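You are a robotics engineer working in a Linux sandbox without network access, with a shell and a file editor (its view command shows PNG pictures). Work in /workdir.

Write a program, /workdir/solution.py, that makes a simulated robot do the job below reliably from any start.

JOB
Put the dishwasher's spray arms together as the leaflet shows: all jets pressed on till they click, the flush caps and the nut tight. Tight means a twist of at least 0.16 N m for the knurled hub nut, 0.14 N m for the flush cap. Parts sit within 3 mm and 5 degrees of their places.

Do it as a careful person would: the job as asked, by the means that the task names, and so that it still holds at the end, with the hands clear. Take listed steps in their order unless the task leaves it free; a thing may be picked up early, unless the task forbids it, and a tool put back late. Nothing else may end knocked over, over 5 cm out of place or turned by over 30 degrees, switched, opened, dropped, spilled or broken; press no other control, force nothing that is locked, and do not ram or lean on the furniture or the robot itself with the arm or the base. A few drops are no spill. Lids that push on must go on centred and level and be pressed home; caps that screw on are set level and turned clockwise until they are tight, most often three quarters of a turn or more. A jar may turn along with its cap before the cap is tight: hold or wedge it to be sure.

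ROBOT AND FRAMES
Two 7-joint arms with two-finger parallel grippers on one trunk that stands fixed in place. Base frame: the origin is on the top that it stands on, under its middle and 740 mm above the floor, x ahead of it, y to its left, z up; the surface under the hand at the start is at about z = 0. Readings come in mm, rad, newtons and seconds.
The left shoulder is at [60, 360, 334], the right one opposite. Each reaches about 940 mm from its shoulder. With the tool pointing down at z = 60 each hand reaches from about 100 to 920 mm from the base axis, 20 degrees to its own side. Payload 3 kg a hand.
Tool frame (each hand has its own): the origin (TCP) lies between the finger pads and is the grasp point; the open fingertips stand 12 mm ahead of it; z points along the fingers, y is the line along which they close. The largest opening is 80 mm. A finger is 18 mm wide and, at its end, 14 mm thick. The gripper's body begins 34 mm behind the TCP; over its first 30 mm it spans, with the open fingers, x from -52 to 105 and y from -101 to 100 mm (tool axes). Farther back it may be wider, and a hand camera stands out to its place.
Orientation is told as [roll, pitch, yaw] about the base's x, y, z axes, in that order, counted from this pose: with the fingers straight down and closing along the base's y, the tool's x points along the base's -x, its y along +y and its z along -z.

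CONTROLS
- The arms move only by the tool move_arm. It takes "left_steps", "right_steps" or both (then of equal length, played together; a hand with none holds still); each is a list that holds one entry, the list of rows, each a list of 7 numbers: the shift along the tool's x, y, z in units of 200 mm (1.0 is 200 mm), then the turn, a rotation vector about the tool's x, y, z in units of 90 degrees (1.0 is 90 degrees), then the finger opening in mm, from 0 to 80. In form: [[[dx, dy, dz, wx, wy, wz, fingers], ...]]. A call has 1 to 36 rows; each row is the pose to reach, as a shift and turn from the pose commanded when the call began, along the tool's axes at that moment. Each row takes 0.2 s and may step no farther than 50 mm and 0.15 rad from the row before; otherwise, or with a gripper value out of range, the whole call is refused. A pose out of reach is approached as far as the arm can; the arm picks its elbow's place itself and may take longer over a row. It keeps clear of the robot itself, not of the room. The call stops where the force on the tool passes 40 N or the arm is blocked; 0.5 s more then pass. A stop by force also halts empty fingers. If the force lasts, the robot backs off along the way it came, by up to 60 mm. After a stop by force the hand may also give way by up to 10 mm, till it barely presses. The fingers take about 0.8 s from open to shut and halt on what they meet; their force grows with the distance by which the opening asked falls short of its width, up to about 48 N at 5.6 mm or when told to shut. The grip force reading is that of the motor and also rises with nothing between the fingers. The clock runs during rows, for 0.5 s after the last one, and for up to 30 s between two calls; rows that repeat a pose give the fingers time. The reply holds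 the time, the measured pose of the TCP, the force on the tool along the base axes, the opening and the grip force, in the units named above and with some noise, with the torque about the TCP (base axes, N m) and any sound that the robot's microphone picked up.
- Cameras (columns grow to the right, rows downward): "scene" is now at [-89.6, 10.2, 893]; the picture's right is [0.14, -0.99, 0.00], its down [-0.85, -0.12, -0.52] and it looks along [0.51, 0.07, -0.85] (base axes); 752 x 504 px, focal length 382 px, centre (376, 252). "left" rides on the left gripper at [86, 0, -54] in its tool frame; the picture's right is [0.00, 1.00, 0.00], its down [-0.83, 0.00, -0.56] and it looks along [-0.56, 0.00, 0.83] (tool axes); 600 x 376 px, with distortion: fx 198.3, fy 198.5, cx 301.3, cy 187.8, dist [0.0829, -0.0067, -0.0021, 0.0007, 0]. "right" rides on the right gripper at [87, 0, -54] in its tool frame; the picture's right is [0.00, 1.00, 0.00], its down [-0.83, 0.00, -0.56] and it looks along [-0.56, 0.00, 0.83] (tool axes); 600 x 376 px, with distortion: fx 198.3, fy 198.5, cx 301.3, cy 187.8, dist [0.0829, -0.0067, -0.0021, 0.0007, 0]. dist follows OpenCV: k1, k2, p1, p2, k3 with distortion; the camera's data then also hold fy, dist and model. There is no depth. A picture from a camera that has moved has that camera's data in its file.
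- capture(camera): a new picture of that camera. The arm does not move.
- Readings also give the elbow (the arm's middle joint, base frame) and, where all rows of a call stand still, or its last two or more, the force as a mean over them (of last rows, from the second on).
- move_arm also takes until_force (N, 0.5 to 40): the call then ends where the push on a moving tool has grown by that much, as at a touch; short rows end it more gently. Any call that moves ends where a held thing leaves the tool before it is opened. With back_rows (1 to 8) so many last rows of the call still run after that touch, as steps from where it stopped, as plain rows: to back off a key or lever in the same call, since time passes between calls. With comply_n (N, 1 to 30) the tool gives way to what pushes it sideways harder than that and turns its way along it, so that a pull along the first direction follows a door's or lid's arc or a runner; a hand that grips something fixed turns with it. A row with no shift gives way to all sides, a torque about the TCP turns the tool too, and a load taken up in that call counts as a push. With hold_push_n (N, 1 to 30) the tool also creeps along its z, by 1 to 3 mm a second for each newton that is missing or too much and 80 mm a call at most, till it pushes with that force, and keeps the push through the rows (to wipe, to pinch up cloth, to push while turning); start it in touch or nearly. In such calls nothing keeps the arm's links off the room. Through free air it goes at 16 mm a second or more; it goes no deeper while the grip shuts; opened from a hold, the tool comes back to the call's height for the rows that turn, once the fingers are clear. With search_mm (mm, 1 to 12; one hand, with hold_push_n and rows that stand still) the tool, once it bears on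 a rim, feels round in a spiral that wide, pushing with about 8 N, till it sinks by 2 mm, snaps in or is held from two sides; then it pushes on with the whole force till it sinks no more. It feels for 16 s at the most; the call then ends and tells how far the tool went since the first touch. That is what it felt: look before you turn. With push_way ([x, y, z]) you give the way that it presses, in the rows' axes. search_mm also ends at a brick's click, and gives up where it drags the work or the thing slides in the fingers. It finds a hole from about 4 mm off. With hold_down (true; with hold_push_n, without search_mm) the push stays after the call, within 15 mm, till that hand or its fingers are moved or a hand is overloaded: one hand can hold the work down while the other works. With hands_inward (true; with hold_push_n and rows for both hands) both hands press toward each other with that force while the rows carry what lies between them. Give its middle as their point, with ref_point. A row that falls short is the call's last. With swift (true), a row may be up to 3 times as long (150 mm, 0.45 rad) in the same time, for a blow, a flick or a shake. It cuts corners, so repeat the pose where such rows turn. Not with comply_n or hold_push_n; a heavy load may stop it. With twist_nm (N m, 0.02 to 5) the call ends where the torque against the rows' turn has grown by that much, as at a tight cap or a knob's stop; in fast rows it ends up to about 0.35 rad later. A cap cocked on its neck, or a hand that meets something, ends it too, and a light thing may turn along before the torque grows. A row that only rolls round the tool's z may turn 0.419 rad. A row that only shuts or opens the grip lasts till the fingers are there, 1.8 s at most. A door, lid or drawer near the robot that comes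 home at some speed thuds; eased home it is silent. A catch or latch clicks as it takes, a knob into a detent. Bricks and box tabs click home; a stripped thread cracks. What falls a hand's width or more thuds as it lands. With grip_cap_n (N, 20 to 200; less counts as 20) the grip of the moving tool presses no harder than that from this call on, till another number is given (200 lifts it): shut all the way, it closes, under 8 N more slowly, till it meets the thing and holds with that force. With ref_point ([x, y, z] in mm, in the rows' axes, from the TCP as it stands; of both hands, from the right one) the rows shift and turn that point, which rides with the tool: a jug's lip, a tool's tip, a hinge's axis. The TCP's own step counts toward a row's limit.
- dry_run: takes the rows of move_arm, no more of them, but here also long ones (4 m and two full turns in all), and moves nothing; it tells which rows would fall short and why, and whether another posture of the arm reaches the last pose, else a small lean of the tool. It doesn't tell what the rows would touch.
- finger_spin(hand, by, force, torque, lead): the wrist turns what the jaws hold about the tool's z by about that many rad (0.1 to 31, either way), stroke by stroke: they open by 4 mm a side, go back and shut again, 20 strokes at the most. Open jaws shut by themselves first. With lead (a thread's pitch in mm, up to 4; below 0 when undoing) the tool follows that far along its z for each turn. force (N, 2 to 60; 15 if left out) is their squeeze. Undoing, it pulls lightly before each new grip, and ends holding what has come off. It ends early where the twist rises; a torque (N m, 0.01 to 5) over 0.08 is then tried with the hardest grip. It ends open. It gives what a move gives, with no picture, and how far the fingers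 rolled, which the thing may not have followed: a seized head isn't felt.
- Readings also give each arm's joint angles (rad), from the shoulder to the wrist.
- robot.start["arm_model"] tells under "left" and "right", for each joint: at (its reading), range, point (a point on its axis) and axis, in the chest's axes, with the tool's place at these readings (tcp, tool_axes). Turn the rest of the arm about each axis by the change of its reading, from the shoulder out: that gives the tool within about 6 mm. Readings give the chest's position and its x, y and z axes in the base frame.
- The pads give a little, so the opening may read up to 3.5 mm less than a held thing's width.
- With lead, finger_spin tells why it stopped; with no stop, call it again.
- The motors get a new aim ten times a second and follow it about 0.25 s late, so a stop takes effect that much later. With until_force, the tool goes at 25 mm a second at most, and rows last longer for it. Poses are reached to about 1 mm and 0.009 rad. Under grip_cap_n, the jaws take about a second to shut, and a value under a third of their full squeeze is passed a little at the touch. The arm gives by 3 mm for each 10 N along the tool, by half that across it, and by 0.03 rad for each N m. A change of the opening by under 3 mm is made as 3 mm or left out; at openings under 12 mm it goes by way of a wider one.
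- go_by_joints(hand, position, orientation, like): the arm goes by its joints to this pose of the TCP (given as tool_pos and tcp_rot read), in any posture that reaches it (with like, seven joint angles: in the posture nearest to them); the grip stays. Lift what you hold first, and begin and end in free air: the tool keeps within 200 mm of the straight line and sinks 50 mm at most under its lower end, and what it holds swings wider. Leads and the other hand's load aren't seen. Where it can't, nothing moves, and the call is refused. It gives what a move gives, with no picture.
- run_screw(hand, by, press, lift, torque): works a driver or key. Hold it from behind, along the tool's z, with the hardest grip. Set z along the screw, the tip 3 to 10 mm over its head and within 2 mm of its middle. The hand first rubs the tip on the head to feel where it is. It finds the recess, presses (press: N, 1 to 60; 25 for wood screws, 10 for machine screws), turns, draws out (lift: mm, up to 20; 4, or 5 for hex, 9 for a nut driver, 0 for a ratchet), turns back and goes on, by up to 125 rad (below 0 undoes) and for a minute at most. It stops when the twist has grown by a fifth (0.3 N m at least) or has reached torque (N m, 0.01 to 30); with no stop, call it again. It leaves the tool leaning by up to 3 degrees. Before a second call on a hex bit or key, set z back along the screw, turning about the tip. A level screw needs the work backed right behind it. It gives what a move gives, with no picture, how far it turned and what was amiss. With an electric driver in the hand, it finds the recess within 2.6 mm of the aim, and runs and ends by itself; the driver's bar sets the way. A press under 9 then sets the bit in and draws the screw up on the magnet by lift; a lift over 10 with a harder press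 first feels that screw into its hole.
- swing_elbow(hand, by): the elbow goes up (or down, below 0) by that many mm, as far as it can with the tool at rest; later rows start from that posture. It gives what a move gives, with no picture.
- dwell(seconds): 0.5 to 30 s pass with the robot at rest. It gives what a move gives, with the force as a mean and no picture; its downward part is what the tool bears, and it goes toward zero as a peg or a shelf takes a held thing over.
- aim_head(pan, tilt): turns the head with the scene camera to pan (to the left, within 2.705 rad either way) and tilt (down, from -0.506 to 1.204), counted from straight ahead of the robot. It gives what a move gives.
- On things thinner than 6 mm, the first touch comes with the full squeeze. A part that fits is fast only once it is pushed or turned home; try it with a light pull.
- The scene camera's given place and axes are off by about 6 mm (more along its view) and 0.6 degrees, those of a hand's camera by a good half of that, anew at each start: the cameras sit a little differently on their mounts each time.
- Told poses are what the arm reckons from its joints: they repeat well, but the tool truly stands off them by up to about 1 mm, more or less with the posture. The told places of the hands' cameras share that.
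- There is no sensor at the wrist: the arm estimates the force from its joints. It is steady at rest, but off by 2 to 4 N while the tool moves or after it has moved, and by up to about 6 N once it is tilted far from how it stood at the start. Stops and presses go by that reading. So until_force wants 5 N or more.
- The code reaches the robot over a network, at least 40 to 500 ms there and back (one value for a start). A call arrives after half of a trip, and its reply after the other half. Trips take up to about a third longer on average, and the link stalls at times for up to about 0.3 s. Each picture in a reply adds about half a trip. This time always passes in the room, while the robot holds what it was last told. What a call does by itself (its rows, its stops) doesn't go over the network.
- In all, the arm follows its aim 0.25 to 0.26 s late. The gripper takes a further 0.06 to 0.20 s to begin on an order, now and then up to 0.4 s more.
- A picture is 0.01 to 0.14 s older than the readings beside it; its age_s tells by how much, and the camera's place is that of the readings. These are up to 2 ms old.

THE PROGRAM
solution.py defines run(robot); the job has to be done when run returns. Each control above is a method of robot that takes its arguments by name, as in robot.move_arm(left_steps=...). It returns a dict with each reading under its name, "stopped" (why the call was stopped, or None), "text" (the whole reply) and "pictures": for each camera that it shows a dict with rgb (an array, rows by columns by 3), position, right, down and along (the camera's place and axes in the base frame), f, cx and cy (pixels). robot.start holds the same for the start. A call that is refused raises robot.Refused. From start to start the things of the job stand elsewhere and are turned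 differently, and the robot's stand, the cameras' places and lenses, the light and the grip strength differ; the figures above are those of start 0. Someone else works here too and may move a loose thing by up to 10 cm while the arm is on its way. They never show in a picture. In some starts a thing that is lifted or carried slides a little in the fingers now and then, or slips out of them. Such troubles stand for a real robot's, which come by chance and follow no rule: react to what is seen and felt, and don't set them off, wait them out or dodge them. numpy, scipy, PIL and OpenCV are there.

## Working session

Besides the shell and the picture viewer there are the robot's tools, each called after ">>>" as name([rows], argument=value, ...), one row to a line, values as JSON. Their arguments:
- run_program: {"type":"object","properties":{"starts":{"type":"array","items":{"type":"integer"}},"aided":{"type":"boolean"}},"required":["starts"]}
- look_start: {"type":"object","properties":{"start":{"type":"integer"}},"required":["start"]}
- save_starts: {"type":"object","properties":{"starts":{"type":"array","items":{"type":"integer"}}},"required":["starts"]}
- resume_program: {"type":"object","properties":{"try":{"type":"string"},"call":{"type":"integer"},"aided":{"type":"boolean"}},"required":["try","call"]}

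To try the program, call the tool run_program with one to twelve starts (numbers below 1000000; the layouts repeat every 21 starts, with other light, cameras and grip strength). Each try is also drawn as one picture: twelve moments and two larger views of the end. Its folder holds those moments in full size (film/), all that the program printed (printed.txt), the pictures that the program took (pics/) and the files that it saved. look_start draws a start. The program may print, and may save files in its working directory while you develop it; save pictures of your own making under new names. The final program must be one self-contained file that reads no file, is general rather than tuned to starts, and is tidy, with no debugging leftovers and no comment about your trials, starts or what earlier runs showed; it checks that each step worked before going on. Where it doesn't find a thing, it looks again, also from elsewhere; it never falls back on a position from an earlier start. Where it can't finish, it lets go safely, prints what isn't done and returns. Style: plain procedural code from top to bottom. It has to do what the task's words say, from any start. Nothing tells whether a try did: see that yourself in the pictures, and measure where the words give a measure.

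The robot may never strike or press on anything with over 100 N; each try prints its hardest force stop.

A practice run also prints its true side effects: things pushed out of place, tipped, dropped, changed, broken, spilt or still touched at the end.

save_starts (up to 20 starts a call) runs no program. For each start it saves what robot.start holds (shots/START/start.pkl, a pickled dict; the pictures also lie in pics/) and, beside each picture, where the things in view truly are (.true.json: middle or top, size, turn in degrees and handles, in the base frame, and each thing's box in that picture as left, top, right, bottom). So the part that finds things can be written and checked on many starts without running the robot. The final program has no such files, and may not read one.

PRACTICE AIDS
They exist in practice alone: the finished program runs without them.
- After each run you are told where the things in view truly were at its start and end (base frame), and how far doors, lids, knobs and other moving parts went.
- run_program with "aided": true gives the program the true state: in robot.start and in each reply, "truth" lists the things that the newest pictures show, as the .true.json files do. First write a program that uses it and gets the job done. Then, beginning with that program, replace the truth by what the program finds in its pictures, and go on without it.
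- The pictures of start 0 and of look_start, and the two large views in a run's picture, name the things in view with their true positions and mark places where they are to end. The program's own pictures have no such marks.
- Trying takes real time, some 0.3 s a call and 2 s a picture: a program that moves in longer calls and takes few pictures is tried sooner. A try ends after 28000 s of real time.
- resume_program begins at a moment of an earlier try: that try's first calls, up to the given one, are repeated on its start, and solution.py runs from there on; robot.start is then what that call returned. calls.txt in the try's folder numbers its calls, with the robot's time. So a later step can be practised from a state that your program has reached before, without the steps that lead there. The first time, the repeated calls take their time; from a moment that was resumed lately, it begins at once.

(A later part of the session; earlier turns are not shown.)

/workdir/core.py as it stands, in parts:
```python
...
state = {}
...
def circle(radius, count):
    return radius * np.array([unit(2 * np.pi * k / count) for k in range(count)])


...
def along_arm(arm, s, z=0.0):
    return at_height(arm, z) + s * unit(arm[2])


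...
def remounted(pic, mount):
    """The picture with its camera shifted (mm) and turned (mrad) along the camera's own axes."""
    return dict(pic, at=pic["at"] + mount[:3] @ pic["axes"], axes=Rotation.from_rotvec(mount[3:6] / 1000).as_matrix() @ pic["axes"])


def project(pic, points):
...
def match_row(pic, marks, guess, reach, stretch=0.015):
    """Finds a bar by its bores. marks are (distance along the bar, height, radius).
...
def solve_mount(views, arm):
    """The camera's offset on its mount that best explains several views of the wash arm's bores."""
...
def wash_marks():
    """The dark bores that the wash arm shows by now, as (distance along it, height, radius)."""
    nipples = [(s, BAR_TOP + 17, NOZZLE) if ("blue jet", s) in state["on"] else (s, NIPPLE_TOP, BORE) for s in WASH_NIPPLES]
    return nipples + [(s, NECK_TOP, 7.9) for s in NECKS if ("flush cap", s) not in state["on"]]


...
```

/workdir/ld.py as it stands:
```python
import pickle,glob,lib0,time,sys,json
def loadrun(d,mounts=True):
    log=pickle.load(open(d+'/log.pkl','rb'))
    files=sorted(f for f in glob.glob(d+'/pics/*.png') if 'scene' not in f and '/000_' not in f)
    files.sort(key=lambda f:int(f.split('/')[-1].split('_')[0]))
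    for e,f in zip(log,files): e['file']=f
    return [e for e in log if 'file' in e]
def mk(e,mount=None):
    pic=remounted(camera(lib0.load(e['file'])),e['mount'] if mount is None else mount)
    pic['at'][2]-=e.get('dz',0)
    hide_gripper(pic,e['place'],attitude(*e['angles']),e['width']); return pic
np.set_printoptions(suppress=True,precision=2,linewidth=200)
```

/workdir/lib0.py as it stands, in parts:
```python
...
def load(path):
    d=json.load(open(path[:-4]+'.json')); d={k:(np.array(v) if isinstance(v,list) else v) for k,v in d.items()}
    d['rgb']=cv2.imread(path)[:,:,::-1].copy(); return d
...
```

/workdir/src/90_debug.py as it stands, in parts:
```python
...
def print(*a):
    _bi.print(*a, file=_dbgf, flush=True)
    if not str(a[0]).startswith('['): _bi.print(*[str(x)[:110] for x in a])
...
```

>>> run_program(starts=[119,122,118,116,117,120,121,123,124,125,130,134], aided=true)

```text
start 119: the program ran to its end; ended at 411 s after 289 calls; force stops 0; side effects: none; picture: runs/043_start119/film.png
truly, at the start (base frame, mm): wash arm middle [464.0, 110.0, 34.0], turned -87.0 degrees; hub seal middle [345.0, -273.0, 14.0], turned -90.0 degrees; rinse arm middle [457.0, -196.0, 15.0], turned -90.0 degrees; bearing washer middle [399.0, -273.0, 14.0], turned -90.0 degrees; knurled hub nut middle [457.0, -273.0, 11.0], turned -90.0 degrees; blue wash jet middle [330.0, 538.0, 13.0], turned -88.0 degrees; blue wash jet middle [327.0, 431.0, 13.0], turned 144.0 degrees; blue wash jet middle [387.0, 539.0, 13.0], turned -88.0 degrees; blue wash jet middle [580.0, 307.0, 9.0], turned 178.0 degrees; blue wash jet middle [445.0, 541.0, 13.0], turned -88.0 degrees; blue wash jet middle [444.0, 444.0, 13.0], turned 24.0 degrees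; flush cap middle [517.0, -273.0, 11.0], turned -90.0 degrees; flush cap middle [575.0, -274.0, 11.0], turned -90.0 degrees; red rinse jet middle [502.0, 543.0, 13.0], turned -88.0 degrees; white rinse jet middle [365.0, 379.0, 9.0], turned -89.0 degrees; white rinse jet middle [560.0, 545.0, 13.0], turned -88.0 degrees
truly, at the end (base frame, mm): wash arm middle [464.0, 110.0, 34.0], turned -87.0 degrees; hub seal middle [345.0, -273.0, 14.0], turned -90.0 degrees; rinse arm middle [457.0, -196.0, 15.0], turned -90.0 degrees; bearing washer middle [399.0, -273.0, 14.0], turned -90.0 degrees; knurled hub nut middle [457.0, -273.0, 11.0], turned -90.0 degrees; blue wash jet middle [330.0, 538.0, 13.0], turned -88.0 degrees; blue wash jet middle [327.0, 431.0, 13.0], turned 144.0 degrees; blue wash jet middle [387.0, 539.0, 13.0], turned -88.0 degrees; blue wash jet middle [580.0, 307.0, 9.0], turned 178.0 degrees; blue wash jet middle [445.0, 541.0, 13.0], turned -88.0 degrees; blue wash jet middle [444.0, 444.0, 13.0], turned 24.0 degrees; flush cap middle [517.0, -273.0, 11.0], turned -90.0 degrees; flush cap middle [575.0, -274.0, 11.0], turned -90.0 degrees; white rinse jet middle [365.0, 379.0, 9.0], turned -89.0 degrees; white rinse jet middle [560.0, 545.0, 13.0], turned -88.0 degrees; red rinse jet middle [551.0, 356.0, 9.0], turned 167.0 degrees
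calibrate the left camera: the views of the wash arm do not agree
calibrate the left camera: the views of the wash arm do not agree
calibrate the left camera: the views of the wash arm do not agree
calibrate the left camera: the views of the wash arm do not agree
calibrate the left camera: the views of the wash arm do not agree
calibrate the left camera: the views of the wash arm do not agree
calibrate the left camera: the views of the wash arm do not agree
calibrate the left camera: the views of the wash arm do not agree
calibrate the left camera: the views of the wash arm do not agree
calibrate the left camera: the views of the wash arm do not agree
Not done: calibrate the left camera; put on the hub seal; put on the rinse arm; put on the washer

start 122: the program ran to its end; ended at 270 s after 194 calls; force stops 0; side effects: none; picture: runs/043_start122/film.png
truly, at the start (base frame, mm): wash arm middle [492.0, 114.0, 34.0], turned -89.0 degrees; hub seal middle [344.0, -257.0, 14.0], turned -93.0 degrees; rinse arm middle [460.0, -186.0, 15.0], turned -93.0 degrees; bearing washer middle [398.0, -260.0, 14.0], turned -93.0 degrees; knurled hub nut middle [456.0, -263.0, 11.0], turned -93.0 degrees; blue wash jet middle [321.0, 536.0, 13.0], turned -92.0 degrees; blue wash jet middle [540.0, 455.0, 13.0], turned -126.0 degrees; blue wash jet middle [378.0, 533.0, 13.0], turned -92.0 degrees; blue wash jet middle [356.0, 374.0, 9.0], turned 176.0 degrees; blue wash jet middle [436.0, 531.0, 13.0], turned -92.0 degrees; blue wash jet middle [496.0, 452.0, 13.0], turned 80.0 degrees; flush cap middle [516.0, -267.0, 11.0], turned -93.0 degrees; flush cap middle [574.0, -270.0, 11.0], turned -93.0 degrees; red rinse jet middle [493.0, 529.0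, 13.0], turned -92.0 degrees; white rinse jet middle [589.0, 260.0, 9.0], turned -91.0 degrees; white rinse jet middle [550.0, 527.0, 13.0], turned -92.0 degrees
truly, at the end (base frame, mm): wash arm middle [492.0, 114.0, 34.0], turned -89.0 degrees; rinse arm middle [492.0, 114.0, 43.0], turned 91.0 degrees; bearing washer middle [491.0, 114.0, 50.0], turned -94.0 degrees; knurled hub nut middle [455.0, -266.0, 11.0], turned -94.0 degrees; blue wash jet middle [321.0, 536.0, 13.0], turned -92.0 degrees; blue wash jet middle [540.0, 455.0, 13.0], turned -126.0 degrees; blue wash jet middle [378.0, 533.0, 13.0], turned -92.0 degrees; blue wash jet middle [356.0, 374.0, 9.0], turned 176.0 degrees; blue wash jet middle [436.0, 531.0, 13.0], turned -92.0 degrees; blue wash jet middle [496.0, 452.0, 13.0], turned 80.0 degrees; flush cap middle [515.0, -270.0, 11.0], turned -94.0 degrees; flush cap middle [573.0, -273.0, 11.0], turned -94.0 degrees; white rinse jet middle [589.0, 260.0, 9.0], turned -91.0 degrees; white rinse jet middle [550.0, 527.0, 13.0], turned -92.0 degrees; red rinse jet middle [566.0, 307.0, 9.0], turned 19.0 degrees; grey jet tray middle [434.0, 496.0, 6.0], turned -92.0 degrees
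INJECT beside the rim
put on the rinse arm: dropped
The spray arms are assembled.

start 118: the program ran to its end; ended at 435 s after 231 calls; force stops 2, the hardest at 40 N; side effects: none; picture: runs/043_start118/film.png
truly, at the start (base frame, mm): wash arm middle [425.0, 9.0, 34.0], turned -95.0 degrees; hub seal middle [377.0, -372.0, 14.0], turned -89.0 degrees; rinse arm middle [487.0, -293.0, 15.0], turned -89.0 degrees; bearing washer middle [431.0, -371.0, 14.0], turned -89.0 degrees; knurled hub nut middle [489.0, -370.0, 11.0], turned -89.0 degrees; blue wash jet middle [339.0, 413.0, 13.0], turned -88.0 degrees; blue wash jet middle [407.0, 348.0, 13.0], turned 157.0 degrees; blue wash jet middle [396.0, 415.0, 13.0], turned -88.0 degrees; blue wash jet middle [455.0, 281.0, 9.0], turned 146.0 degrees; blue wash jet middle [453.0, 418.0, 13.0], turned -88.0 degrees; blue wash jet middle [597.0, 252.0, 9.0], turned -11.0 degrees; flush cap middle [549.0, -368.0, 11.0], turned -89.0 degrees; flush cap middle [607.0, -367.0, 11.0], turned -89.0 degrees; red rinse jet middle [511.0, 420.0, 13.0], turned -88.0 degrees; white rinse jet middle [558.0, 225.0, 9.0], turned 116.0 degrees; white rinse jet middle [568.0, 423.0, 13.0], turned -88.0 degrees
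truly, at the end (base frame, mm): wash arm middle [425.0, 9.0, 34.0], turned -95.0 degrees; rinse arm middle [426.0, 9.0, 43.0], turned -95.0 degrees; bearing washer middle [425.0, 8.0, 50.0], turned -88.0 degrees; knurled hub nut middle [491.0, -368.0, 11.0], turned -88.0 degrees; blue wash jet middle [339.0, 413.0, 13.0], turned -88.0 degrees; blue wash jet middle [407.0, 348.0, 13.0], turned 157.0 degrees; blue wash jet middle [396.0, 415.0, 13.0], turned -88.0 degrees; blue wash jet middle [455.0, 281.0, 9.0], turned 146.0 degrees; blue wash jet middle [453.0, 418.0, 13.0], turned -88.0 degrees; blue wash jet middle [597.0, 252.0, 9.0], turned -11.0 degrees; flush cap middle [551.0, -366.0, 11.0], turned -88.0 degrees; flush cap middle [609.0, -365.0, 11.0], turned -88.0 degrees; red rinse jet middle [511.0, 420.0, 13.0], turned -88.0 degrees; white rinse jet middle [558.0, 225.0, 9.0], turned 116.0 degrees; white rinse jet middle [568.0, 423.0, 13.0], turned -88.0 degrees; red rinse jet middle [497.0, 349.0, 13.0], turned -154.0 degrees
INJECT beside the rim
put on the rinse arm: dropped
The spray arms are assembled.

start 116: the program ran to its end; ended at 375 s after 201 calls; force stops 0; side effects: none; picture: runs/043_start116/film.png
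truly, at the start (base frame, mm): wash arm middle [471.0, 68.0, 34.0], turned -92.0 degrees; hub seal middle [336.0, -308.0, 14.0], turned -89.0 degrees; rinse arm middle [446.0, -229.0, 15.0], turned -89.0 degrees; bearing washer middle [390.0, -307.0, 14.0], turned -89.0 degrees; knurled hub nut middle [448.0, -306.0, 11.0], turned -89.0 degrees; blue wash jet middle [325.0, 460.0, 13.0], turned -90.0 degrees; blue wash jet middle [437.0, 382.0, 13.0], turned 104.0 degrees; blue wash jet middle [383.0, 460.0, 13.0], turned -90.0 degrees; blue wash jet middle [370.0, 317.0, 9.0], turned 82.0 degrees; blue wash jet middle [440.0, 460.0, 13.0], turned -90.0 degrees; blue wash jet middle [533.0, 409.0, 13.0], turned -171.0 degrees; flush cap middle [508.0, -305.0, 11.0], turned -89.0 degrees; flush cap middle [566.0, -304.0, 11.0], turned -89.0 degrees; red rinse jet middle [498.0, 460.0, 13.0], turned -90.0 degrees; white rinse jet middle [554.0, 297.0, 9.0], turned -125.0 degrees; white rinse jet middle [555.0, 460.0, 13.0], turned -90.0 degrees
truly, at the end (base frame, mm): wash arm middle [471.0, 68.0, 34.0], turned -92.0 degrees; rinse arm middle [470.0, 69.0, 43.0], turned 88.0 degrees; bearing washer middle [471.0, 68.0, 50.0], turned -80.0 degrees; knurled hub nut middle [448.0, -306.0, 11.0], turned -89.0 degrees; blue wash jet middle [325.0, 460.0, 13.0], turned -90.0 degrees; blue wash jet middle [437.0, 382.0, 13.0], turned 104.0 degrees; blue wash jet middle [383.0, 460.0, 13.0], turned -90.0 degrees; blue wash jet middle [370.0, 317.0, 9.0], turned 82.0 degrees; blue wash jet middle [440.0, 460.0, 13.0], turned -90.0 degrees; blue wash jet middle [533.0, 409.0, 13.0], turned -171.0 degrees; flush cap middle [508.0, -305.0, 11.0], turned -89.0 degrees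; flush cap middle [566.0, -305.0, 11.0], turned -89.0 degrees; red rinse jet middle [498.0, 460.0, 13.0], turned -90.0 degrees; white rinse jet middle [554.0, 297.0, 9.0], turned -125.0 degrees; white rinse jet middle [555.0, 460.0, 13.0], turned -90.0 degrees; red rinse jet middle [564.0, 224.0, 9.0], turned -167.0 degrees
INJECT turned by 0.30999195311137795
put on the rinse arm: it is not in its place
The spray arms are assembled.

start 117: the program ran to its end; ended at 231 s after 160 calls; force stops 0; side effects: none; picture: runs/043_start117/film.png
truly, at the start (base frame, mm): wash arm middle [492.0, 120.0, 34.0], turned -91.0 degrees; hub seal middle [361.0, -264.0, 14.0], turned -87.0 degrees; rinse arm middle [469.0, -182.0, 15.0], turned -87.0 degrees; bearing washer middle [415.0, -261.0, 14.0], turned -87.0 degrees; knurled hub nut middle [473.0, -259.0, 11.0], turned -87.0 degrees; blue wash jet middle [325.0, 510.0, 13.0], turned -90.0 degrees; blue wash jet middle [394.0, 459.0, 13.0], turned 30.0 degrees; blue wash jet middle [382.0, 510.0, 13.0], turned -90.0 degrees; blue wash jet middle [576.0, 271.0, 9.0], turned -134.0 degrees; blue wash jet middle [440.0, 510.0, 13.0], turned -90.0 degrees; blue wash jet middle [440.0, 440.0, 13.0], turned -90.0 degrees; flush cap middle [533.0, -256.0, 11.0], turned -87.0 degrees; flush cap middle [591.0, -253.0, 11.0], turned -87.0 degrees; red rinse jet middle [497.0, 510.0, 13.0], turned -90.0 degrees; white rinse jet middle [335.0, 366.0, 9.0], turned 175.0 degrees; white rinse jet middle [555.0, 510.0, 13.0], turned -90.0 degrees
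truly, at the end (base frame, mm): wash arm middle [490.0, 118.0, 34.0], turned -91.0 degrees; rinse arm middle [489.0, 118.0, 43.0], turned -91.0 degrees; bearing washer middle [489.0, 118.0, 50.0], turned -88.0 degrees; knurled hub nut middle [473.0, -259.0, 11.0], turned -87.0 degrees; blue wash jet middle [325.0, 510.0, 13.0], turned -90.0 degrees; blue wash jet middle [394.0, 459.0, 13.0], turned 30.0 degrees; blue wash jet middle [382.0, 510.0, 13.0], turned -90.0 degrees; blue wash jet middle [576.0, 271.0, 9.0], turned -134.0 degrees; blue wash jet middle [440.0, 510.0, 13.0], turned -90.0 degrees; blue wash jet middle [440.0, 440.0, 13.0], turned -90.0 degrees; flush cap middle [533.0, -256.0, 11.0], turned -87.0 degrees; flush cap middle [591.0, -253.0, 11.0], turned -87.0 degrees; red rinse jet middle [497.0, 510.0, 13.0], turned -90.0 degrees; white rinse jet middle [335.0, 366.0, 9.0], turned 175.0 degrees; white rinse jet middle [555.0, 510.0, 13.0], turned -90.0 degrees; red rinse jet middle [572.0, 406.0, 13.0], turned -157.0 degrees
INJECT offset
The spray arms are assembled.

start 120: the program ran to its end; ended at 211 s after 146 calls; force stops 0; side effects: none; picture: runs/043_start120/film.png
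truly, at the start (base frame, mm): wash arm middle [447.0, 17.0, 34.0], turned -95.0 degrees; hub seal middle [328.0, -360.0, 14.0], turned -90.0 degrees; rinse arm middle [440.0, -283.0, 15.0], turned -90.0 degrees; bearing washer middle [382.0, -360.0, 14.0], turned -90.0 degrees; knurled hub nut middle [440.0, -360.0, 11.0], turned -90.0 degrees; blue wash jet middle [325.0, 410.0, 13.0], turned -90.0 degrees; blue wash jet middle [440.0, 278.0, 9.0], turned 170.0 degrees; blue wash jet middle [382.0, 410.0, 13.0], turned -90.0 degrees; blue wash jet middle [421.0, 356.0, 13.0], turned -69.0 degrees; blue wash jet middle [440.0, 410.0, 13.0], turned -90.0 degrees; blue wash jet middle [574.0, 230.0, 9.0], turned 60.0 degrees; flush cap middle [500.0, -360.0, 11.0], turned -90.0 degrees; flush cap middle [558.0, -360.0, 11.0], turned -90.0 degrees; red rinse jet middle [497.0, 410.0, 13.0], turned -90.0 degrees; white rinse jet middle [532.0, 279.0, 9.0], turned -16.0 degrees; white rinse jet middle [555.0, 410.0, 13.0], turned -90.0 degrees
truly, at the end (base frame, mm): wash arm middle [446.0, 18.0, 34.0], turned -96.0 degrees; rinse arm middle [445.0, 19.0, 43.0], turned -95.0 degrees; bearing washer middle [446.0, 18.0, 50.0], turned -90.0 degrees; knurled hub nut middle [440.0, -360.0, 11.0], turned -90.0 degrees; blue wash jet middle [325.0, 410.0, 13.0], turned -90.0 degrees; blue wash jet middle [440.0, 278.0, 9.0], turned 170.0 degrees; blue wash jet middle [382.0, 410.0, 13.0], turned -90.0 degrees; blue wash jet middle [421.0, 356.0, 13.0], turned -69.0 degrees; blue wash jet middle [440.0, 410.0, 13.0], turned -90.0 degrees; blue wash jet middle [574.0, 230.0, 9.0], turned 60.0 degrees; flush cap middle [500.0, -360.0, 11.0], turned -90.0 degrees; flush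 cap middle [558.0, -360.0, 11.0], turned -90.0 degrees; red rinse jet middle [497.0, 410.0, 13.0], turned -90.0 degrees; white rinse jet middle [532.0, 279.0, 9.0], turned -16.0 degrees; white rinse jet middle [555.0, 410.0, 13.0], turned -90.0 degrees; red rinse jet middle [378.0, 320.0, 13.0], turned -30.0 degrees
INJECT offset
The spray arms are assembled.

start 121: the program ran to its end; ended at 2000 s after 1156 calls; force stops 0; side effects: none; picture: runs/043_start121/film.png
truly, at the start (base frame, mm): wash arm middle [457.0, 16.0, 34.0], turned -90.0 degrees; hub seal middle [360.0, -371.0, 14.0], turned -90.0 degrees; rinse arm middle [472.0, -294.0, 15.0], turned -90.0 degrees; bearing washer middle [414.0, -371.0, 14.0], turned -90.0 degrees; knurled hub nut middle [472.0, -371.0, 11.0], turned -90.0 degrees; blue wash jet middle [352.0, 430.0, 13.0], turned -83.0 degrees; blue wash jet middle [531.0, 151.0, 9.0], turned -10.0 degrees; blue wash jet middle [409.0, 437.0, 13.0], turned -83.0 degrees; blue wash jet middle [386.0, 353.0, 13.0], turned -83.0 degrees; blue wash jet middle [466.0, 445.0, 13.0], turned -83.0 degrees; blue wash jet middle [432.0, 280.0, 9.0], turned -70.0 degrees; flush cap middle [532.0, -372.0, 11.0], turned -90.0 degrees; flush cap middle [590.0, -372.0, 11.0], turned -90.0 degrees; red rinse jet middle [523.0, 452.0, 13.0], turned -83.0 degrees; white rinse jet middle [593.0, 220.0, 9.0], turned 15.0 degrees; white rinse jet middle [580.0, 459.0, 13.0], turned -83.0 degrees
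truly, at the end (base frame, mm): wash arm middle [457.0, 16.0, 34.0], turned -89.0 degrees; hub seal middle [457.0, 16.0, 30.0], turned -90.0 degrees; rinse arm middle [335.0, -58.0, 23.0], turned -80.0 degrees; bearing washer middle [414.0, -373.0, 14.0], turned -90.0 degrees; knurled hub nut middle [472.0, -373.0, 11.0], turned -90.0 degrees; blue wash jet middle [352.0, 430.0, 13.0], turned -83.0 degrees; blue wash jet middle [531.0, 151.0, 9.0], turned -10.0 degrees; blue wash jet middle [409.0, 437.0, 13.0], turned -83.0 degrees; blue wash jet middle [386.0, 353.0, 13.0], turned -83.0 degrees; blue wash jet middle [466.0, 445.0, 13.0], turned -83.0 degrees; blue wash jet middle [432.0, 280.0, 9.0], turned -70.0 degrees; flush cap middle [532.0, -373.0, 11.0], turned -90.0 degrees; flush cap middle [590.0, -374.0, 11.0], turned -90.0 degrees; red rinse jet middle [523.0, 452.0, 13.0], turned -83.0 degrees; white rinse jet middle [593.0, 220.0, 9.0], turned 15.0 degrees; white rinse jet middle [580.0, 459.0, 13.0], turned -83.0 degrees
INJECT beside the rim
put on the rinse arm: dropped
put on the rinse arm: the rinse arm slipped out of the fingers
put on the rinse arm: no loose rinse arm is to be seen
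put on the rinse arm: no loose rinse arm is to be seen
put on the rinse arm: no loose rinse arm is to be seen
put on the rinse arm: no loose rinse arm is to be seen
put on the rinse arm: no loose rinse arm is to be seen
put on the rinse arm: no loose rinse arm is to be seen
put on the rinse arm: no loose rinse arm is to be seen
put on the rinse arm: no loose rinse arm is to be seen
Not done: put on the rinse arm; put on the washer

start 123: the program ran to its end; ended at 257 s after 164 calls; force stops 0; side effects: none; picture: runs/043_start123/film.png
truly, at the start (base frame, mm): wash arm middle [462.0, 121.0, 34.0], turned -95.0 degrees; hub seal middle [343.0, -269.0, 14.0], turned -91.0 degrees; rinse arm middle [456.0, -194.0, 15.0], turned -91.0 degrees; bearing washer middle [397.0, -270.0, 14.0], turned -91.0 degrees; knurled hub nut middle [455.0, -271.0, 11.0], turned -91.0 degrees; blue wash jet middle [353.0, 527.0, 13.0], turned -94.0 degrees; blue wash jet middle [467.0, 420.0, 13.0], turned 102.0 degrees; blue wash jet middle [410.0, 523.0, 13.0], turned -94.0 degrees; blue wash jet middle [341.0, 422.0, 13.0], turned -101.0 degrees; blue wash jet middle [467.0, 518.0, 13.0], turned -94.0 degrees; blue wash jet middle [563.0, 333.0, 9.0], turned 56.0 degrees; flush cap middle [515.0, -272.0, 11.0], turned -91.0 degrees; flush cap middle [573.0, -273.0, 11.0], turned -91.0 degrees; red rinse jet middle [525.0, 514.0, 13.0], turned -94.0 degrees; white rinse jet middle [392.0, 436.0, 13.0], turned -7.0 degrees; white rinse jet middle [582.0, 510.0, 13.0], turned -94.0 degrees
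truly, at the end (base frame, mm): wash arm middle [463.0, 124.0, 34.0], turned -95.0 degrees; rinse arm middle [463.0, 124.0, 43.0], turned -95.0 degrees; bearing washer middle [463.0, 124.0, 50.0], turned -91.0 degrees; knurled hub nut middle [455.0, -271.0, 11.0], turned -91.0 degrees; blue wash jet middle [353.0, 527.0, 13.0], turned -94.0 degrees; blue wash jet middle [467.0, 420.0, 13.0], turned 102.0 degrees; blue wash jet middle [410.0, 523.0, 13.0], turned -94.0 degrees; blue wash jet middle [341.0, 422.0, 13.0], turned -101.0 degrees; blue wash jet middle [467.0, 518.0, 13.0], turned -94.0 degrees; blue wash jet middle [563.0, 333.0, 9.0], turned 56.0 degrees; flush cap middle [515.0, -272.0, 11.0], turned -91.0 degrees; flush cap middle [573.0, -273.0, 11.0], turned -91.0 degrees; red rinse jet middle [525.0, 514.0, 13.0], turned -94.0 degrees; white rinse jet middle [392.0, 436.0, 13.0], turned -7.0 degrees; white rinse jet middle [582.0, 510.0, 13.0], turned -94.0 degrees; red rinse jet middle [535.0, 442.0, 13.0], turned 161.0 degrees
INJECT offset
The spray arms are assembled.

start 124: the program ran to its end; ended at 298 s after 205 calls; force stops 0; side effects: none; picture: runs/043_start124/film.png
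truly, at the start (base frame, mm): wash arm middle [425.0, -75.0, 34.0], turned -95.0 degrees; hub seal middle [359.0, -468.0, 14.0], turned -90.0 degrees; rinse arm middle [471.0, -391.0, 15.0], turned -90.0 degrees; bearing washer middle [413.0, -468.0, 14.0], turned -90.0 degrees; knurled hub nut middle [471.0, -468.0, 11.0], turned -90.0 degrees; blue wash jet middle [319.0, 359.0, 13.0], turned -93.0 degrees; blue wash jet middle [459.0, 255.0, 13.0], turned -105.0 degrees; blue wash jet middle [376.0, 355.0, 13.0], turned -93.0 degrees; blue wash jet middle [536.0, 255.0, 13.0], turned 96.0 degrees; blue wash jet middle [433.0, 352.0, 13.0], turned -93.0 degrees; blue wash jet middle [536.0, 123.0, 9.0], turned -89.0 degrees; flush cap middle [531.0, -468.0, 11.0], turned -90.0 degrees; flush cap middle [589.0, -468.0, 11.0], turned -90.0 degrees; red rinse jet middle [491.0, 349.0, 13.0], turned -93.0 degrees; white rinse jet middle [568.0, 75.0, 9.0], turned -143.0 degrees; white rinse jet middle [548.0, 345.0, 13.0], turned -93.0 degrees
truly, at the end (base frame, mm): wash arm middle [426.0, -76.0, 34.0], turned -95.0 degrees; rinse arm middle [427.0, -76.0, 43.0], turned 84.0 degrees; bearing washer middle [427.0, -76.0, 50.0], turned -90.0 degrees; knurled hub nut middle [471.0, -468.0, 11.0], turned -90.0 degrees; blue wash jet middle [319.0, 359.0, 13.0], turned -93.0 degrees; blue wash jet middle [459.0, 255.0, 13.0], turned -105.0 degrees; blue wash jet middle [376.0, 355.0, 13.0], turned -93.0 degrees; blue wash jet middle [536.0, 255.0, 13.0], turned 96.0 degrees; blue wash jet middle [433.0, 352.0, 13.0], turned -93.0 degrees; blue wash jet middle [536.0, 123.0, 9.0], turned -89.0 degrees; flush cap middle [531.0, -468.0, 11.0], turned -90.0 degrees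; flush cap middle [589.0, -468.0, 11.0], turned -90.0 degrees; red rinse jet middle [491.0, 349.0, 13.0], turned -93.0 degrees; white rinse jet middle [568.0, 75.0, 9.0], turned -143.0 degrees; white rinse jet middle [548.0, 345.0, 13.0], turned -93.0 degrees; red rinse jet middle [557.0, 176.0, 9.0], turned -140.0 degrees
INJECT turned by 0.5207458371871381
put on the rinse arm: it is not in its place
The spray arms are assembled.

start 125: the program ran to its end; ended at 308 s after 206 calls; force stops 0; side effects: none; picture: runs/043_start125/film.png
truly, at the start (base frame, mm): wash arm middle [469.0, 126.0, 34.0], turned -86.0 degrees; hub seal middle [363.0, -264.0, 14.0], turned -91.0 degrees; rinse arm middle [477.0, -189.0, 15.0], turned -91.0 degrees; bearing washer middle [417.0, -265.0, 14.0], turned -91.0 degrees; knurled hub nut middle [475.0, -266.0, 11.0], turned -91.0 degrees; blue wash jet middle [325.0, 528.0, 13.0], turned -90.0 degrees; blue wash jet middle [493.0, 455.0, 13.0], turned -151.0 degrees; blue wash jet middle [382.0, 528.0, 13.0], turned -90.0 degrees; blue wash jet middle [575.0, 446.0, 13.0], turned 132.0 degrees; blue wash jet middle [440.0, 528.0, 13.0], turned -90.0 degrees; blue wash jet middle [340.0, 374.0, 9.0], turned 150.0 degrees; flush cap middle [535.0, -267.0, 11.0], turned -91.0 degrees; flush cap middle [593.0, -268.0, 11.0], turned -91.0 degrees; red rinse jet middle [497.0, 527.0, 13.0], turned -90.0 degrees; white rinse jet middle [581.0, 287.0, 9.0], turned 37.0 degrees; white rinse jet middle [555.0, 527.0, 13.0], turned -90.0 degrees
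truly, at the end (base frame, mm): wash arm middle [469.0, 126.0, 34.0], turned -86.0 degrees; rinse arm middle [470.0, 126.0, 43.0], turned 94.0 degrees; bearing washer middle [470.0, 126.0, 50.0], turned -91.0 degrees; knurled hub nut middle [475.0, -266.0, 11.0], turned -91.0 degrees; blue wash jet middle [325.0, 528.0, 13.0], turned -90.0 degrees; blue wash jet middle [493.0, 455.0, 13.0], turned -151.0 degrees; blue wash jet middle [382.0, 528.0, 13.0], turned -90.0 degrees; blue wash jet middle [575.0, 446.0, 13.0], turned 132.0 degrees; blue wash jet middle [440.0, 528.0, 13.0], turned -90.0 degrees; blue wash jet middle [340.0, 374.0, 9.0], turned 150.0 degrees; flush cap middle [535.0, -267.0, 11.0], turned -91.0 degrees; flush cap middle [593.0, -268.0, 11.0], turned -91.0 degrees; red rinse jet middle [497.0, 527.0, 13.0], turned -90.0 degrees; white rinse jet middle [581.0, 287.0, 9.0], turned 37.0 degrees; white rinse jet middle [555.0, 527.0, 13.0], turned -90.0 degrees; red rinse jet middle [438.0, 424.0, 13.0], turned 132.0 degrees
INJECT turned by -0.6210131388188578
put on the rinse arm: it is not in its place
The spray arms are assembled.

start 130: the program ran to its end; ended at 365 s after 193 calls; force stops 1, the hardest at 40 N; side effects: none; picture: runs/043_start130/film.png
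truly, at the start (base frame, mm): wash arm middle [420.0, 18.0, 34.0], turned -95.0 degrees; hub seal middle [328.0, -360.0, 14.0], turned -90.0 degrees; rinse arm middle [440.0, -283.0, 15.0], turned -90.0 degrees; bearing washer middle [382.0, -360.0, 14.0], turned -90.0 degrees; knurled hub nut middle [440.0, -360.0, 11.0], turned -90.0 degrees; blue wash jet middle [325.0, 410.0, 13.0], turned -90.0 degrees; blue wash jet middle [565.0, 217.0, 9.0], turned 13.0 degrees; blue wash jet middle [383.0, 410.0, 13.0], turned -90.0 degrees; blue wash jet middle [440.0, 317.0, 13.0], turned -81.0 degrees; blue wash jet middle [440.0, 410.0, 13.0], turned -90.0 degrees; blue wash jet middle [516.0, 241.0, 9.0], turned -167.0 degrees; flush cap middle [500.0, -360.0, 11.0], turned -90.0 degrees; flush cap middle [558.0, -360.0, 11.0], turned -90.0 degrees; red rinse jet middle [498.0, 410.0, 13.0], turned -90.0 degrees; white rinse jet middle [490.0, 313.0, 13.0], turned 22.0 degrees; white rinse jet middle [555.0, 410.0, 13.0], turned -90.0 degrees
truly, at the end (base frame, mm): wash arm middle [419.0, 16.0, 34.0], turned -95.0 degrees; rinse arm middle [418.0, 16.0, 43.0], turned -95.0 degrees; bearing washer middle [418.0, 16.0, 50.0], turned -90.0 degrees; knurled hub nut middle [440.0, -360.0, 11.0], turned -90.0 degrees; blue wash jet middle [325.0, 410.0, 13.0], turned -90.0 degrees; blue wash jet middle [565.0, 217.0, 9.0], turned 13.0 degrees; blue wash jet middle [383.0, 410.0, 13.0], turned -90.0 degrees; blue wash jet middle [440.0, 317.0, 13.0], turned -81.0 degrees; blue wash jet middle [440.0, 410.0, 13.0], turned -90.0 degrees; blue wash jet middle [516.0, 241.0, 9.0], turned -167.0 degrees; flush cap middle [500.0, -360.0, 11.0], turned -90.0 degrees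; flush cap middle [558.0, -360.0, 11.0], turned -90.0 degrees; red rinse jet middle [498.0, 410.0, 13.0], turned -90.0 degrees; white rinse jet middle [490.0, 313.0, 13.0], turned 22.0 degrees; white rinse jet middle [555.0, 410.0, 13.0], turned -90.0 degrees; red rinse jet middle [533.0, 351.0, 13.0], turned -49.0 degrees
INJECT turned by -0.17681922779125894
put on the rinse arm: it is not in its place
The spray arms are assembled.

start 134: the program ran to its end; ended at 508 s after 313 calls; force stops 0; side effects: none; picture: runs/043_start134/film.png
truly, at the start (base frame, mm): wash arm middle [441.0, -38.0, 34.0], turned -93.0 degrees; hub seal middle [338.0, -418.0, 14.0], turned -88.0 degrees; rinse arm middle [447.0, -337.0, 15.0], turned -88.0 degrees; bearing washer middle [392.0, -416.0, 14.0], turned -88.0 degrees; knurled hub nut middle [450.0, -414.0, 11.0], turned -88.0 degrees; blue wash jet middle [316.0, 380.0, 13.0], turned -85.0 degrees; blue wash jet middle [525.0, 183.0, 9.0], turned 20.0 degrees; blue wash jet middle [373.0, 385.0, 13.0], turned -85.0 degrees; blue wash jet middle [380.0, 292.0, 13.0], turned 132.0 degrees; blue wash jet middle [430.0, 390.0, 13.0], turned -85.0 degrees; blue wash jet middle [540.0, 226.0, 9.0], turned 9.0 degrees; flush cap middle [510.0, -412.0, 11.0], turned -88.0 degrees; flush cap middle [568.0, -410.0, 11.0], turned -88.0 degrees; red rinse jet middle [488.0, 395.0, 13.0], turned -85.0 degrees; white rinse jet middle [531.0, 303.0, 13.0], turned 160.0 degrees; white rinse jet middle [545.0, 399.0, 13.0], turned -85.0 degrees
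truly, at the end (base frame, mm): wash arm middle [439.0, -32.0, 34.0], turned -93.0 degrees; rinse arm middle [439.0, -32.0, 43.0], turned -93.0 degrees; bearing washer middle [439.0, -31.0, 50.0], turned -88.0 degrees; knurled hub nut middle [450.0, -414.0, 11.0], turned -88.0 degrees; blue wash jet middle [316.0, 380.0, 13.0], turned -85.0 degrees; blue wash jet middle [525.0, 183.0, 9.0], turned 20.0 degrees; blue wash jet middle [373.0, 385.0, 13.0], turned -85.0 degrees; blue wash jet middle [380.0, 292.0, 13.0], turned 132.0 degrees; blue wash jet middle [430.0, 390.0, 13.0], turned -85.0 degrees; blue wash jet middle [540.0, 226.0, 9.0], turned 9.0 degrees; flush cap middle [510.0, -412.0, 11.0], turned -88.0 degrees; flush cap middle [568.0, -410.0, 11.0], turned -88.0 degrees; red rinse jet middle [488.0, 395.0, 13.0], turned -85.0 degrees; white rinse jet middle [531.0, 303.0, 13.0], turned 160.0 degrees; white rinse jet middle [545.0, 399.0, 13.0], turned -85.0 degrees; red rinse jet middle [585.0, 163.0, 9.0], turned -16.0 degrees
put on the hub seal: the hub seal does not go on
INJECT offset
The spray arms are assembled.
```

```bash
cd /workdir && cat > /tmp/c119.py <<'EOF'
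exec(open('core.py').read()); exec(open('ld.py').read())
run=sys.argv[1]; hand=sys.argv[2]
log=loadrun(run)
state['on']=set()
L=[e for e in log if e['hand']==hand]
for blk in range(int(sys.argv[3])):
    es=L[1+8*blk:8+8*blk]
    pics=[mk(e) for e in es]
    arm=es[0]['arm']
    matches=[(pic,match_row(pic,wash_marks(),arm,30,0.15)) for pic in pics]
    views=[(p,m[1]) for p,m in matches if m]
    ch,a,rise,mis=solve_mount(views,arm)
    print('plain',ch,a,rise,mis)
    for e,(pic,pairs) in zip(es,views):
        model=[along_arm(a,s,z+rise) for (s,z,_),_ in pairs]
        err=project(remounted(pic,ch),model)-project(pic,[b for _,b in pairs])
        if blk==0: print(e['call'],e['place'],e['angles'],[s for (s,_,_),_ in pairs],err.round(1).tolist())
    def lens(pic,q):
        fx,fy,cx,cy=pic['lens']; d=np.array(pic['dist'],float); d[:2]+=q[3:5]/100
        return dict(pic,lens=(fx*(1+q[0]/100),fy*(1+q[0]/100),cx+q[1],cy+q[2]),dist=d)
    def misfit(p):
        errors=[p[:3]/60,p[3:6]/100,p[9:]/15]
        for pic,pairs in views:
            model=[along_arm(p[6:9],s,z+p[9]) for (s,z,_),_ in pairs]
            errors.append((project(lens(remounted(pic,p),p[10:]),model)-project(pic,[b for _,b in pairs])).ravel())
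        return np.concatenate(errors)
    fit=least_squares(misfit,np.r_[np.zeros(6),arm,np.zeros(6)],x_scale=[1]*8+[0.01]+[1]*6)
    print('lens',fit.x,np.percentile(np.abs(fit.fun[12:]),85))
EOF
python3 /tmp/c119.py runs/043_start119 left 3; grep solve_mount runs/043_*/dbg.txt | sed -E 's/.*start([0-9]+).*,([0-9.]+)\) *$/\1 \2/' | awk 'NR%2==0{a[$1]=a[$1]" "$2} END{for(k in a)print k,a[k]}'
```

```text
plain [ 0.48  0.02 -2.2   3.28  4.21  8.59] [464.2  111.04   1.62] 2.5005114071086374 1.4788079551706332
35 [450.  221.9 114.2] [ 0.  0. -0.] [-112, -70, 70, 112, 154, 208] [[0.4, 0.2], [0.4, 0.3], [0.6, 0.2], [0.2, 0.2], [0.3, 0.3], [0.1, 0.2]]
38 [456.6 230.3 114.1] [-1.3  0.  -0. ] [-154, 70, 112, 154, -208, 208] [[0.2, -0.1], [0.0, 0.2], [0.2, 0.2], [0.2, 0.2], [-0.0, -0.0], [0.2, 0.1]]
41 [449.8 258.5 105.9] [ 0.   -0.   -0.43] [-154, -112, -70, 70, 112, 154, -208, 208] [[2.5, -0.1], [2.3, -0.1], [1.9, -0.2], [1.4, 0.2], [1.0, 0.1], [1.0, 0.2], [2.9, 0.0], [1.3, 0.6]]
44 [495.  222.  106.5] [0.   0.52 0.  ] [-112, -70, 70, 112, 154, 208] [[-2.6, -1.5], [-2.0, -1.5], [-0.8, -1.3], [-0.8, -1.4], [-1.0, -1.2], [-1.5, -1.3]]
47 [450.5 184.5 106.5] [-0.   -0.01  0.43] [70, 112, 154, 208] [[0.3, -1.1], [0.1, -1.0], [-0.1, -0.9], [-0.3, -0.9]]
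50 [456.1 213.1 114.1] [1.31 0.   0.  ] [70, 112, 154] [[-0.1, 1.1], [-0.1, 0.5], [-0.2, 0.2]]
53 [420.1 221.9 105.8] [-0.   -0.35  0.  ] [-112, -70, 70, 112, 154, 208] [[-5.1, 0.4], [-3.9, 0.3], [-1.8, -0.1], [-1.6, -0.1], [-1.4, -0.3], [-1.5, -0.4]]
lens [ -0.71   0.12  -8.18  25.25   3.84  14.46 465.33 111.02   1.63   2.15   4.04  -1.28   5.07  -0.31   0.25] 1.1078160772123626
plain [ 1.12  0.26 -2.37  2.67  8.39  5.52] [463.88 111.     1.62] 2.670973109623556 1.6835767805560156
lens [ -0.78   0.16  -8.62  25.67   2.58  16.05 465.74 111.04   1.63   2.22   4.24  -1.     5.14  -0.28   0.21] 1.2650537986415487
plain [ 1.11  0.03 -2.15  2.95  7.99  6.07] [463.77 110.91   1.62] 2.3072084303896365 1.4667280033557781
lens [ -0.99   0.09  -8.5   24.9    3.09  17.73 465.72 110.97   1.63   2.18   4.07  -1.38   4.85  -0.16   0.26] 1.0460683494406342
116  0.27 0.29
117  0.29 0.25
118  0.25 0.28
119  0.30 1.37 1.53 1.40 1.45 1.36 1.35 1.41 1.34 1.57 1.55
120  0.32 0.17
121  0.25 0.26
122  0.30 0.26
123  0.20 0.40
124  0.20 0.31
125  0.20 0.34
130  0.27 0.21
134  0.28 0.36
```

```bash
cd /workdir && ls shots | head -3; python3 - <<'EOF'
import pickle,glob
s=pickle.load(open(sorted(glob.glob('shots/*/start.pkl'))[0],'rb'))
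print(s['arm_model']['left'])
EOF
grep "|left|" runs/043_start119/joints.txt | sed -n 2,10p
```

```text
0
1
10
{'at': [-0.15376, -0.36233, 0.00017, 2.44503, 0.00052, 1.05976, -0.15429], 'range': [[-2.86234, 2.86234], [-1.72788, 1.72788], [-2.86234, 2.86234], [0.10472, 3.03687], [-2.86234, 2.86234], [-0.57596, 3.12414], [-3.64774, 2.07694]], 'point': [[60.0, 360.0, 0.0], [60.0, 360.0, 0.0], [-50.7, 342.9, 295.5], [25.6, 354.6, 324.8], [396.3, 412.0, 208.6], [396.3, 412.0, 208.6], [483.2, 425.4, 101.5]], 'axis': [[0.0, 0.0, -1.0], [-0.1531, 0.9882, 0.0], [0.3503, 0.0543, -0.9351], [-0.1528, 0.9883, 0.0001], [-0.8616, -0.1333, 0.4898], [-0.1531, 0.9882, -0.0003], [0.0008, 0.0005, 1.0]], 'slides': [False, False, False, False, False, False, False], 'tcp': [483.1, 425.4, 1.5], 'tool_axes': [[-1.0, 0.0006, 0.0008], [0.0006, 1.0, -0.0005], [-0.0008, -0.0005, -1.0]]}
30|calibrate the left camera|left|[459.9, 219.7, 110.3]|[0.005, -0.004, 0.002]|[0.002, 0.101, 0.319, 2.653, -0.099, 0.393, 0.414]
33|calibrate the left camera|left|[450.0, 222.1, 114.4]|[0.0, 0.002, 0.002]|[-0.002, 0.066, 0.332, 2.684, -0.054, 0.398, 0.38]
36|calibrate the left camera|left|[456.6, 230.4, 114.1]|[-0.003, -0.003, -1.306]|[-0.098, 0.079, 0.4, 2.672, -0.066, 0.398, -0.944]
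39|calibrate the left camera|left|[450.0, 258.7, 106.0]|[-0.426, -0.002, 0.004]|[-0.22, 0.087, 0.421, 2.677, 0.949, 0.475, -0.672]
42|calibrate the left camera|left|[495.1, 222.1, 106.4]|[0.002, 0.522, 0.002]|[-0.042, 0.391, 0.305, 2.162, 0.021, 1.108, 0.26]
45|calibrate the left camera|left|[450.6, 184.7, 106.5]|[0.429, -0.007, -0.002]|[0.274, 0.202, 0.244, 2.464, -0.609, 0.799, 1.016]
48|calibrate the left camera|left|[455.9, 212.9, 114.3]|[0.002, 0.0, 1.307]|[0.173, 0.084, 0.176, 2.656, -0.035, 0.405, 1.689]
51|calibrate the left camera|left|[420.4, 221.9, 106.3]|[0.001, -0.354, -0.005]|[0.241, 0.082, -0.072, 2.716, -1.677, 0.054, 1.836]
54|calibrate the left camera|left|[385.2, 582.3, 219.7]|[-0.007, 0.0, -0.002]|[0.009, -0.346, -0.641, 2.695, -0.291, 0.754, -0.387]
```

```bash
cd /workdir && cat > /tmp/v119.py <<'EOF'
exec(open('core.py').read()); exec(open('ld.py').read())
log=loadrun('runs/043_start119'); state['on']=set()
L=[e for e in log if e['hand']=='left'][1:8]
ims=[]
for e in [L[i] for i in (0,2,3,4,5,6)]:
    pic=mk(e); m=match_row(pic,wash_marks(),e['arm'],30,0.15)
    im=np.clip(pic['rgb'],0,255).astype(np.uint8).copy()
    for _,b in m[1]:
        cv2.circle(im,tuple(project(pic,b).round().astype(int).tolist()),9,(255,0,0),1)
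    ims.append(im)
cv2.imwrite('v/a.png',np.vstack([np.hstack(ims[k:k+2]) for k in (0,2,4)])[...,::-1])
EOF
python3 /tmp/v119.py
```

```text
(no output)
```

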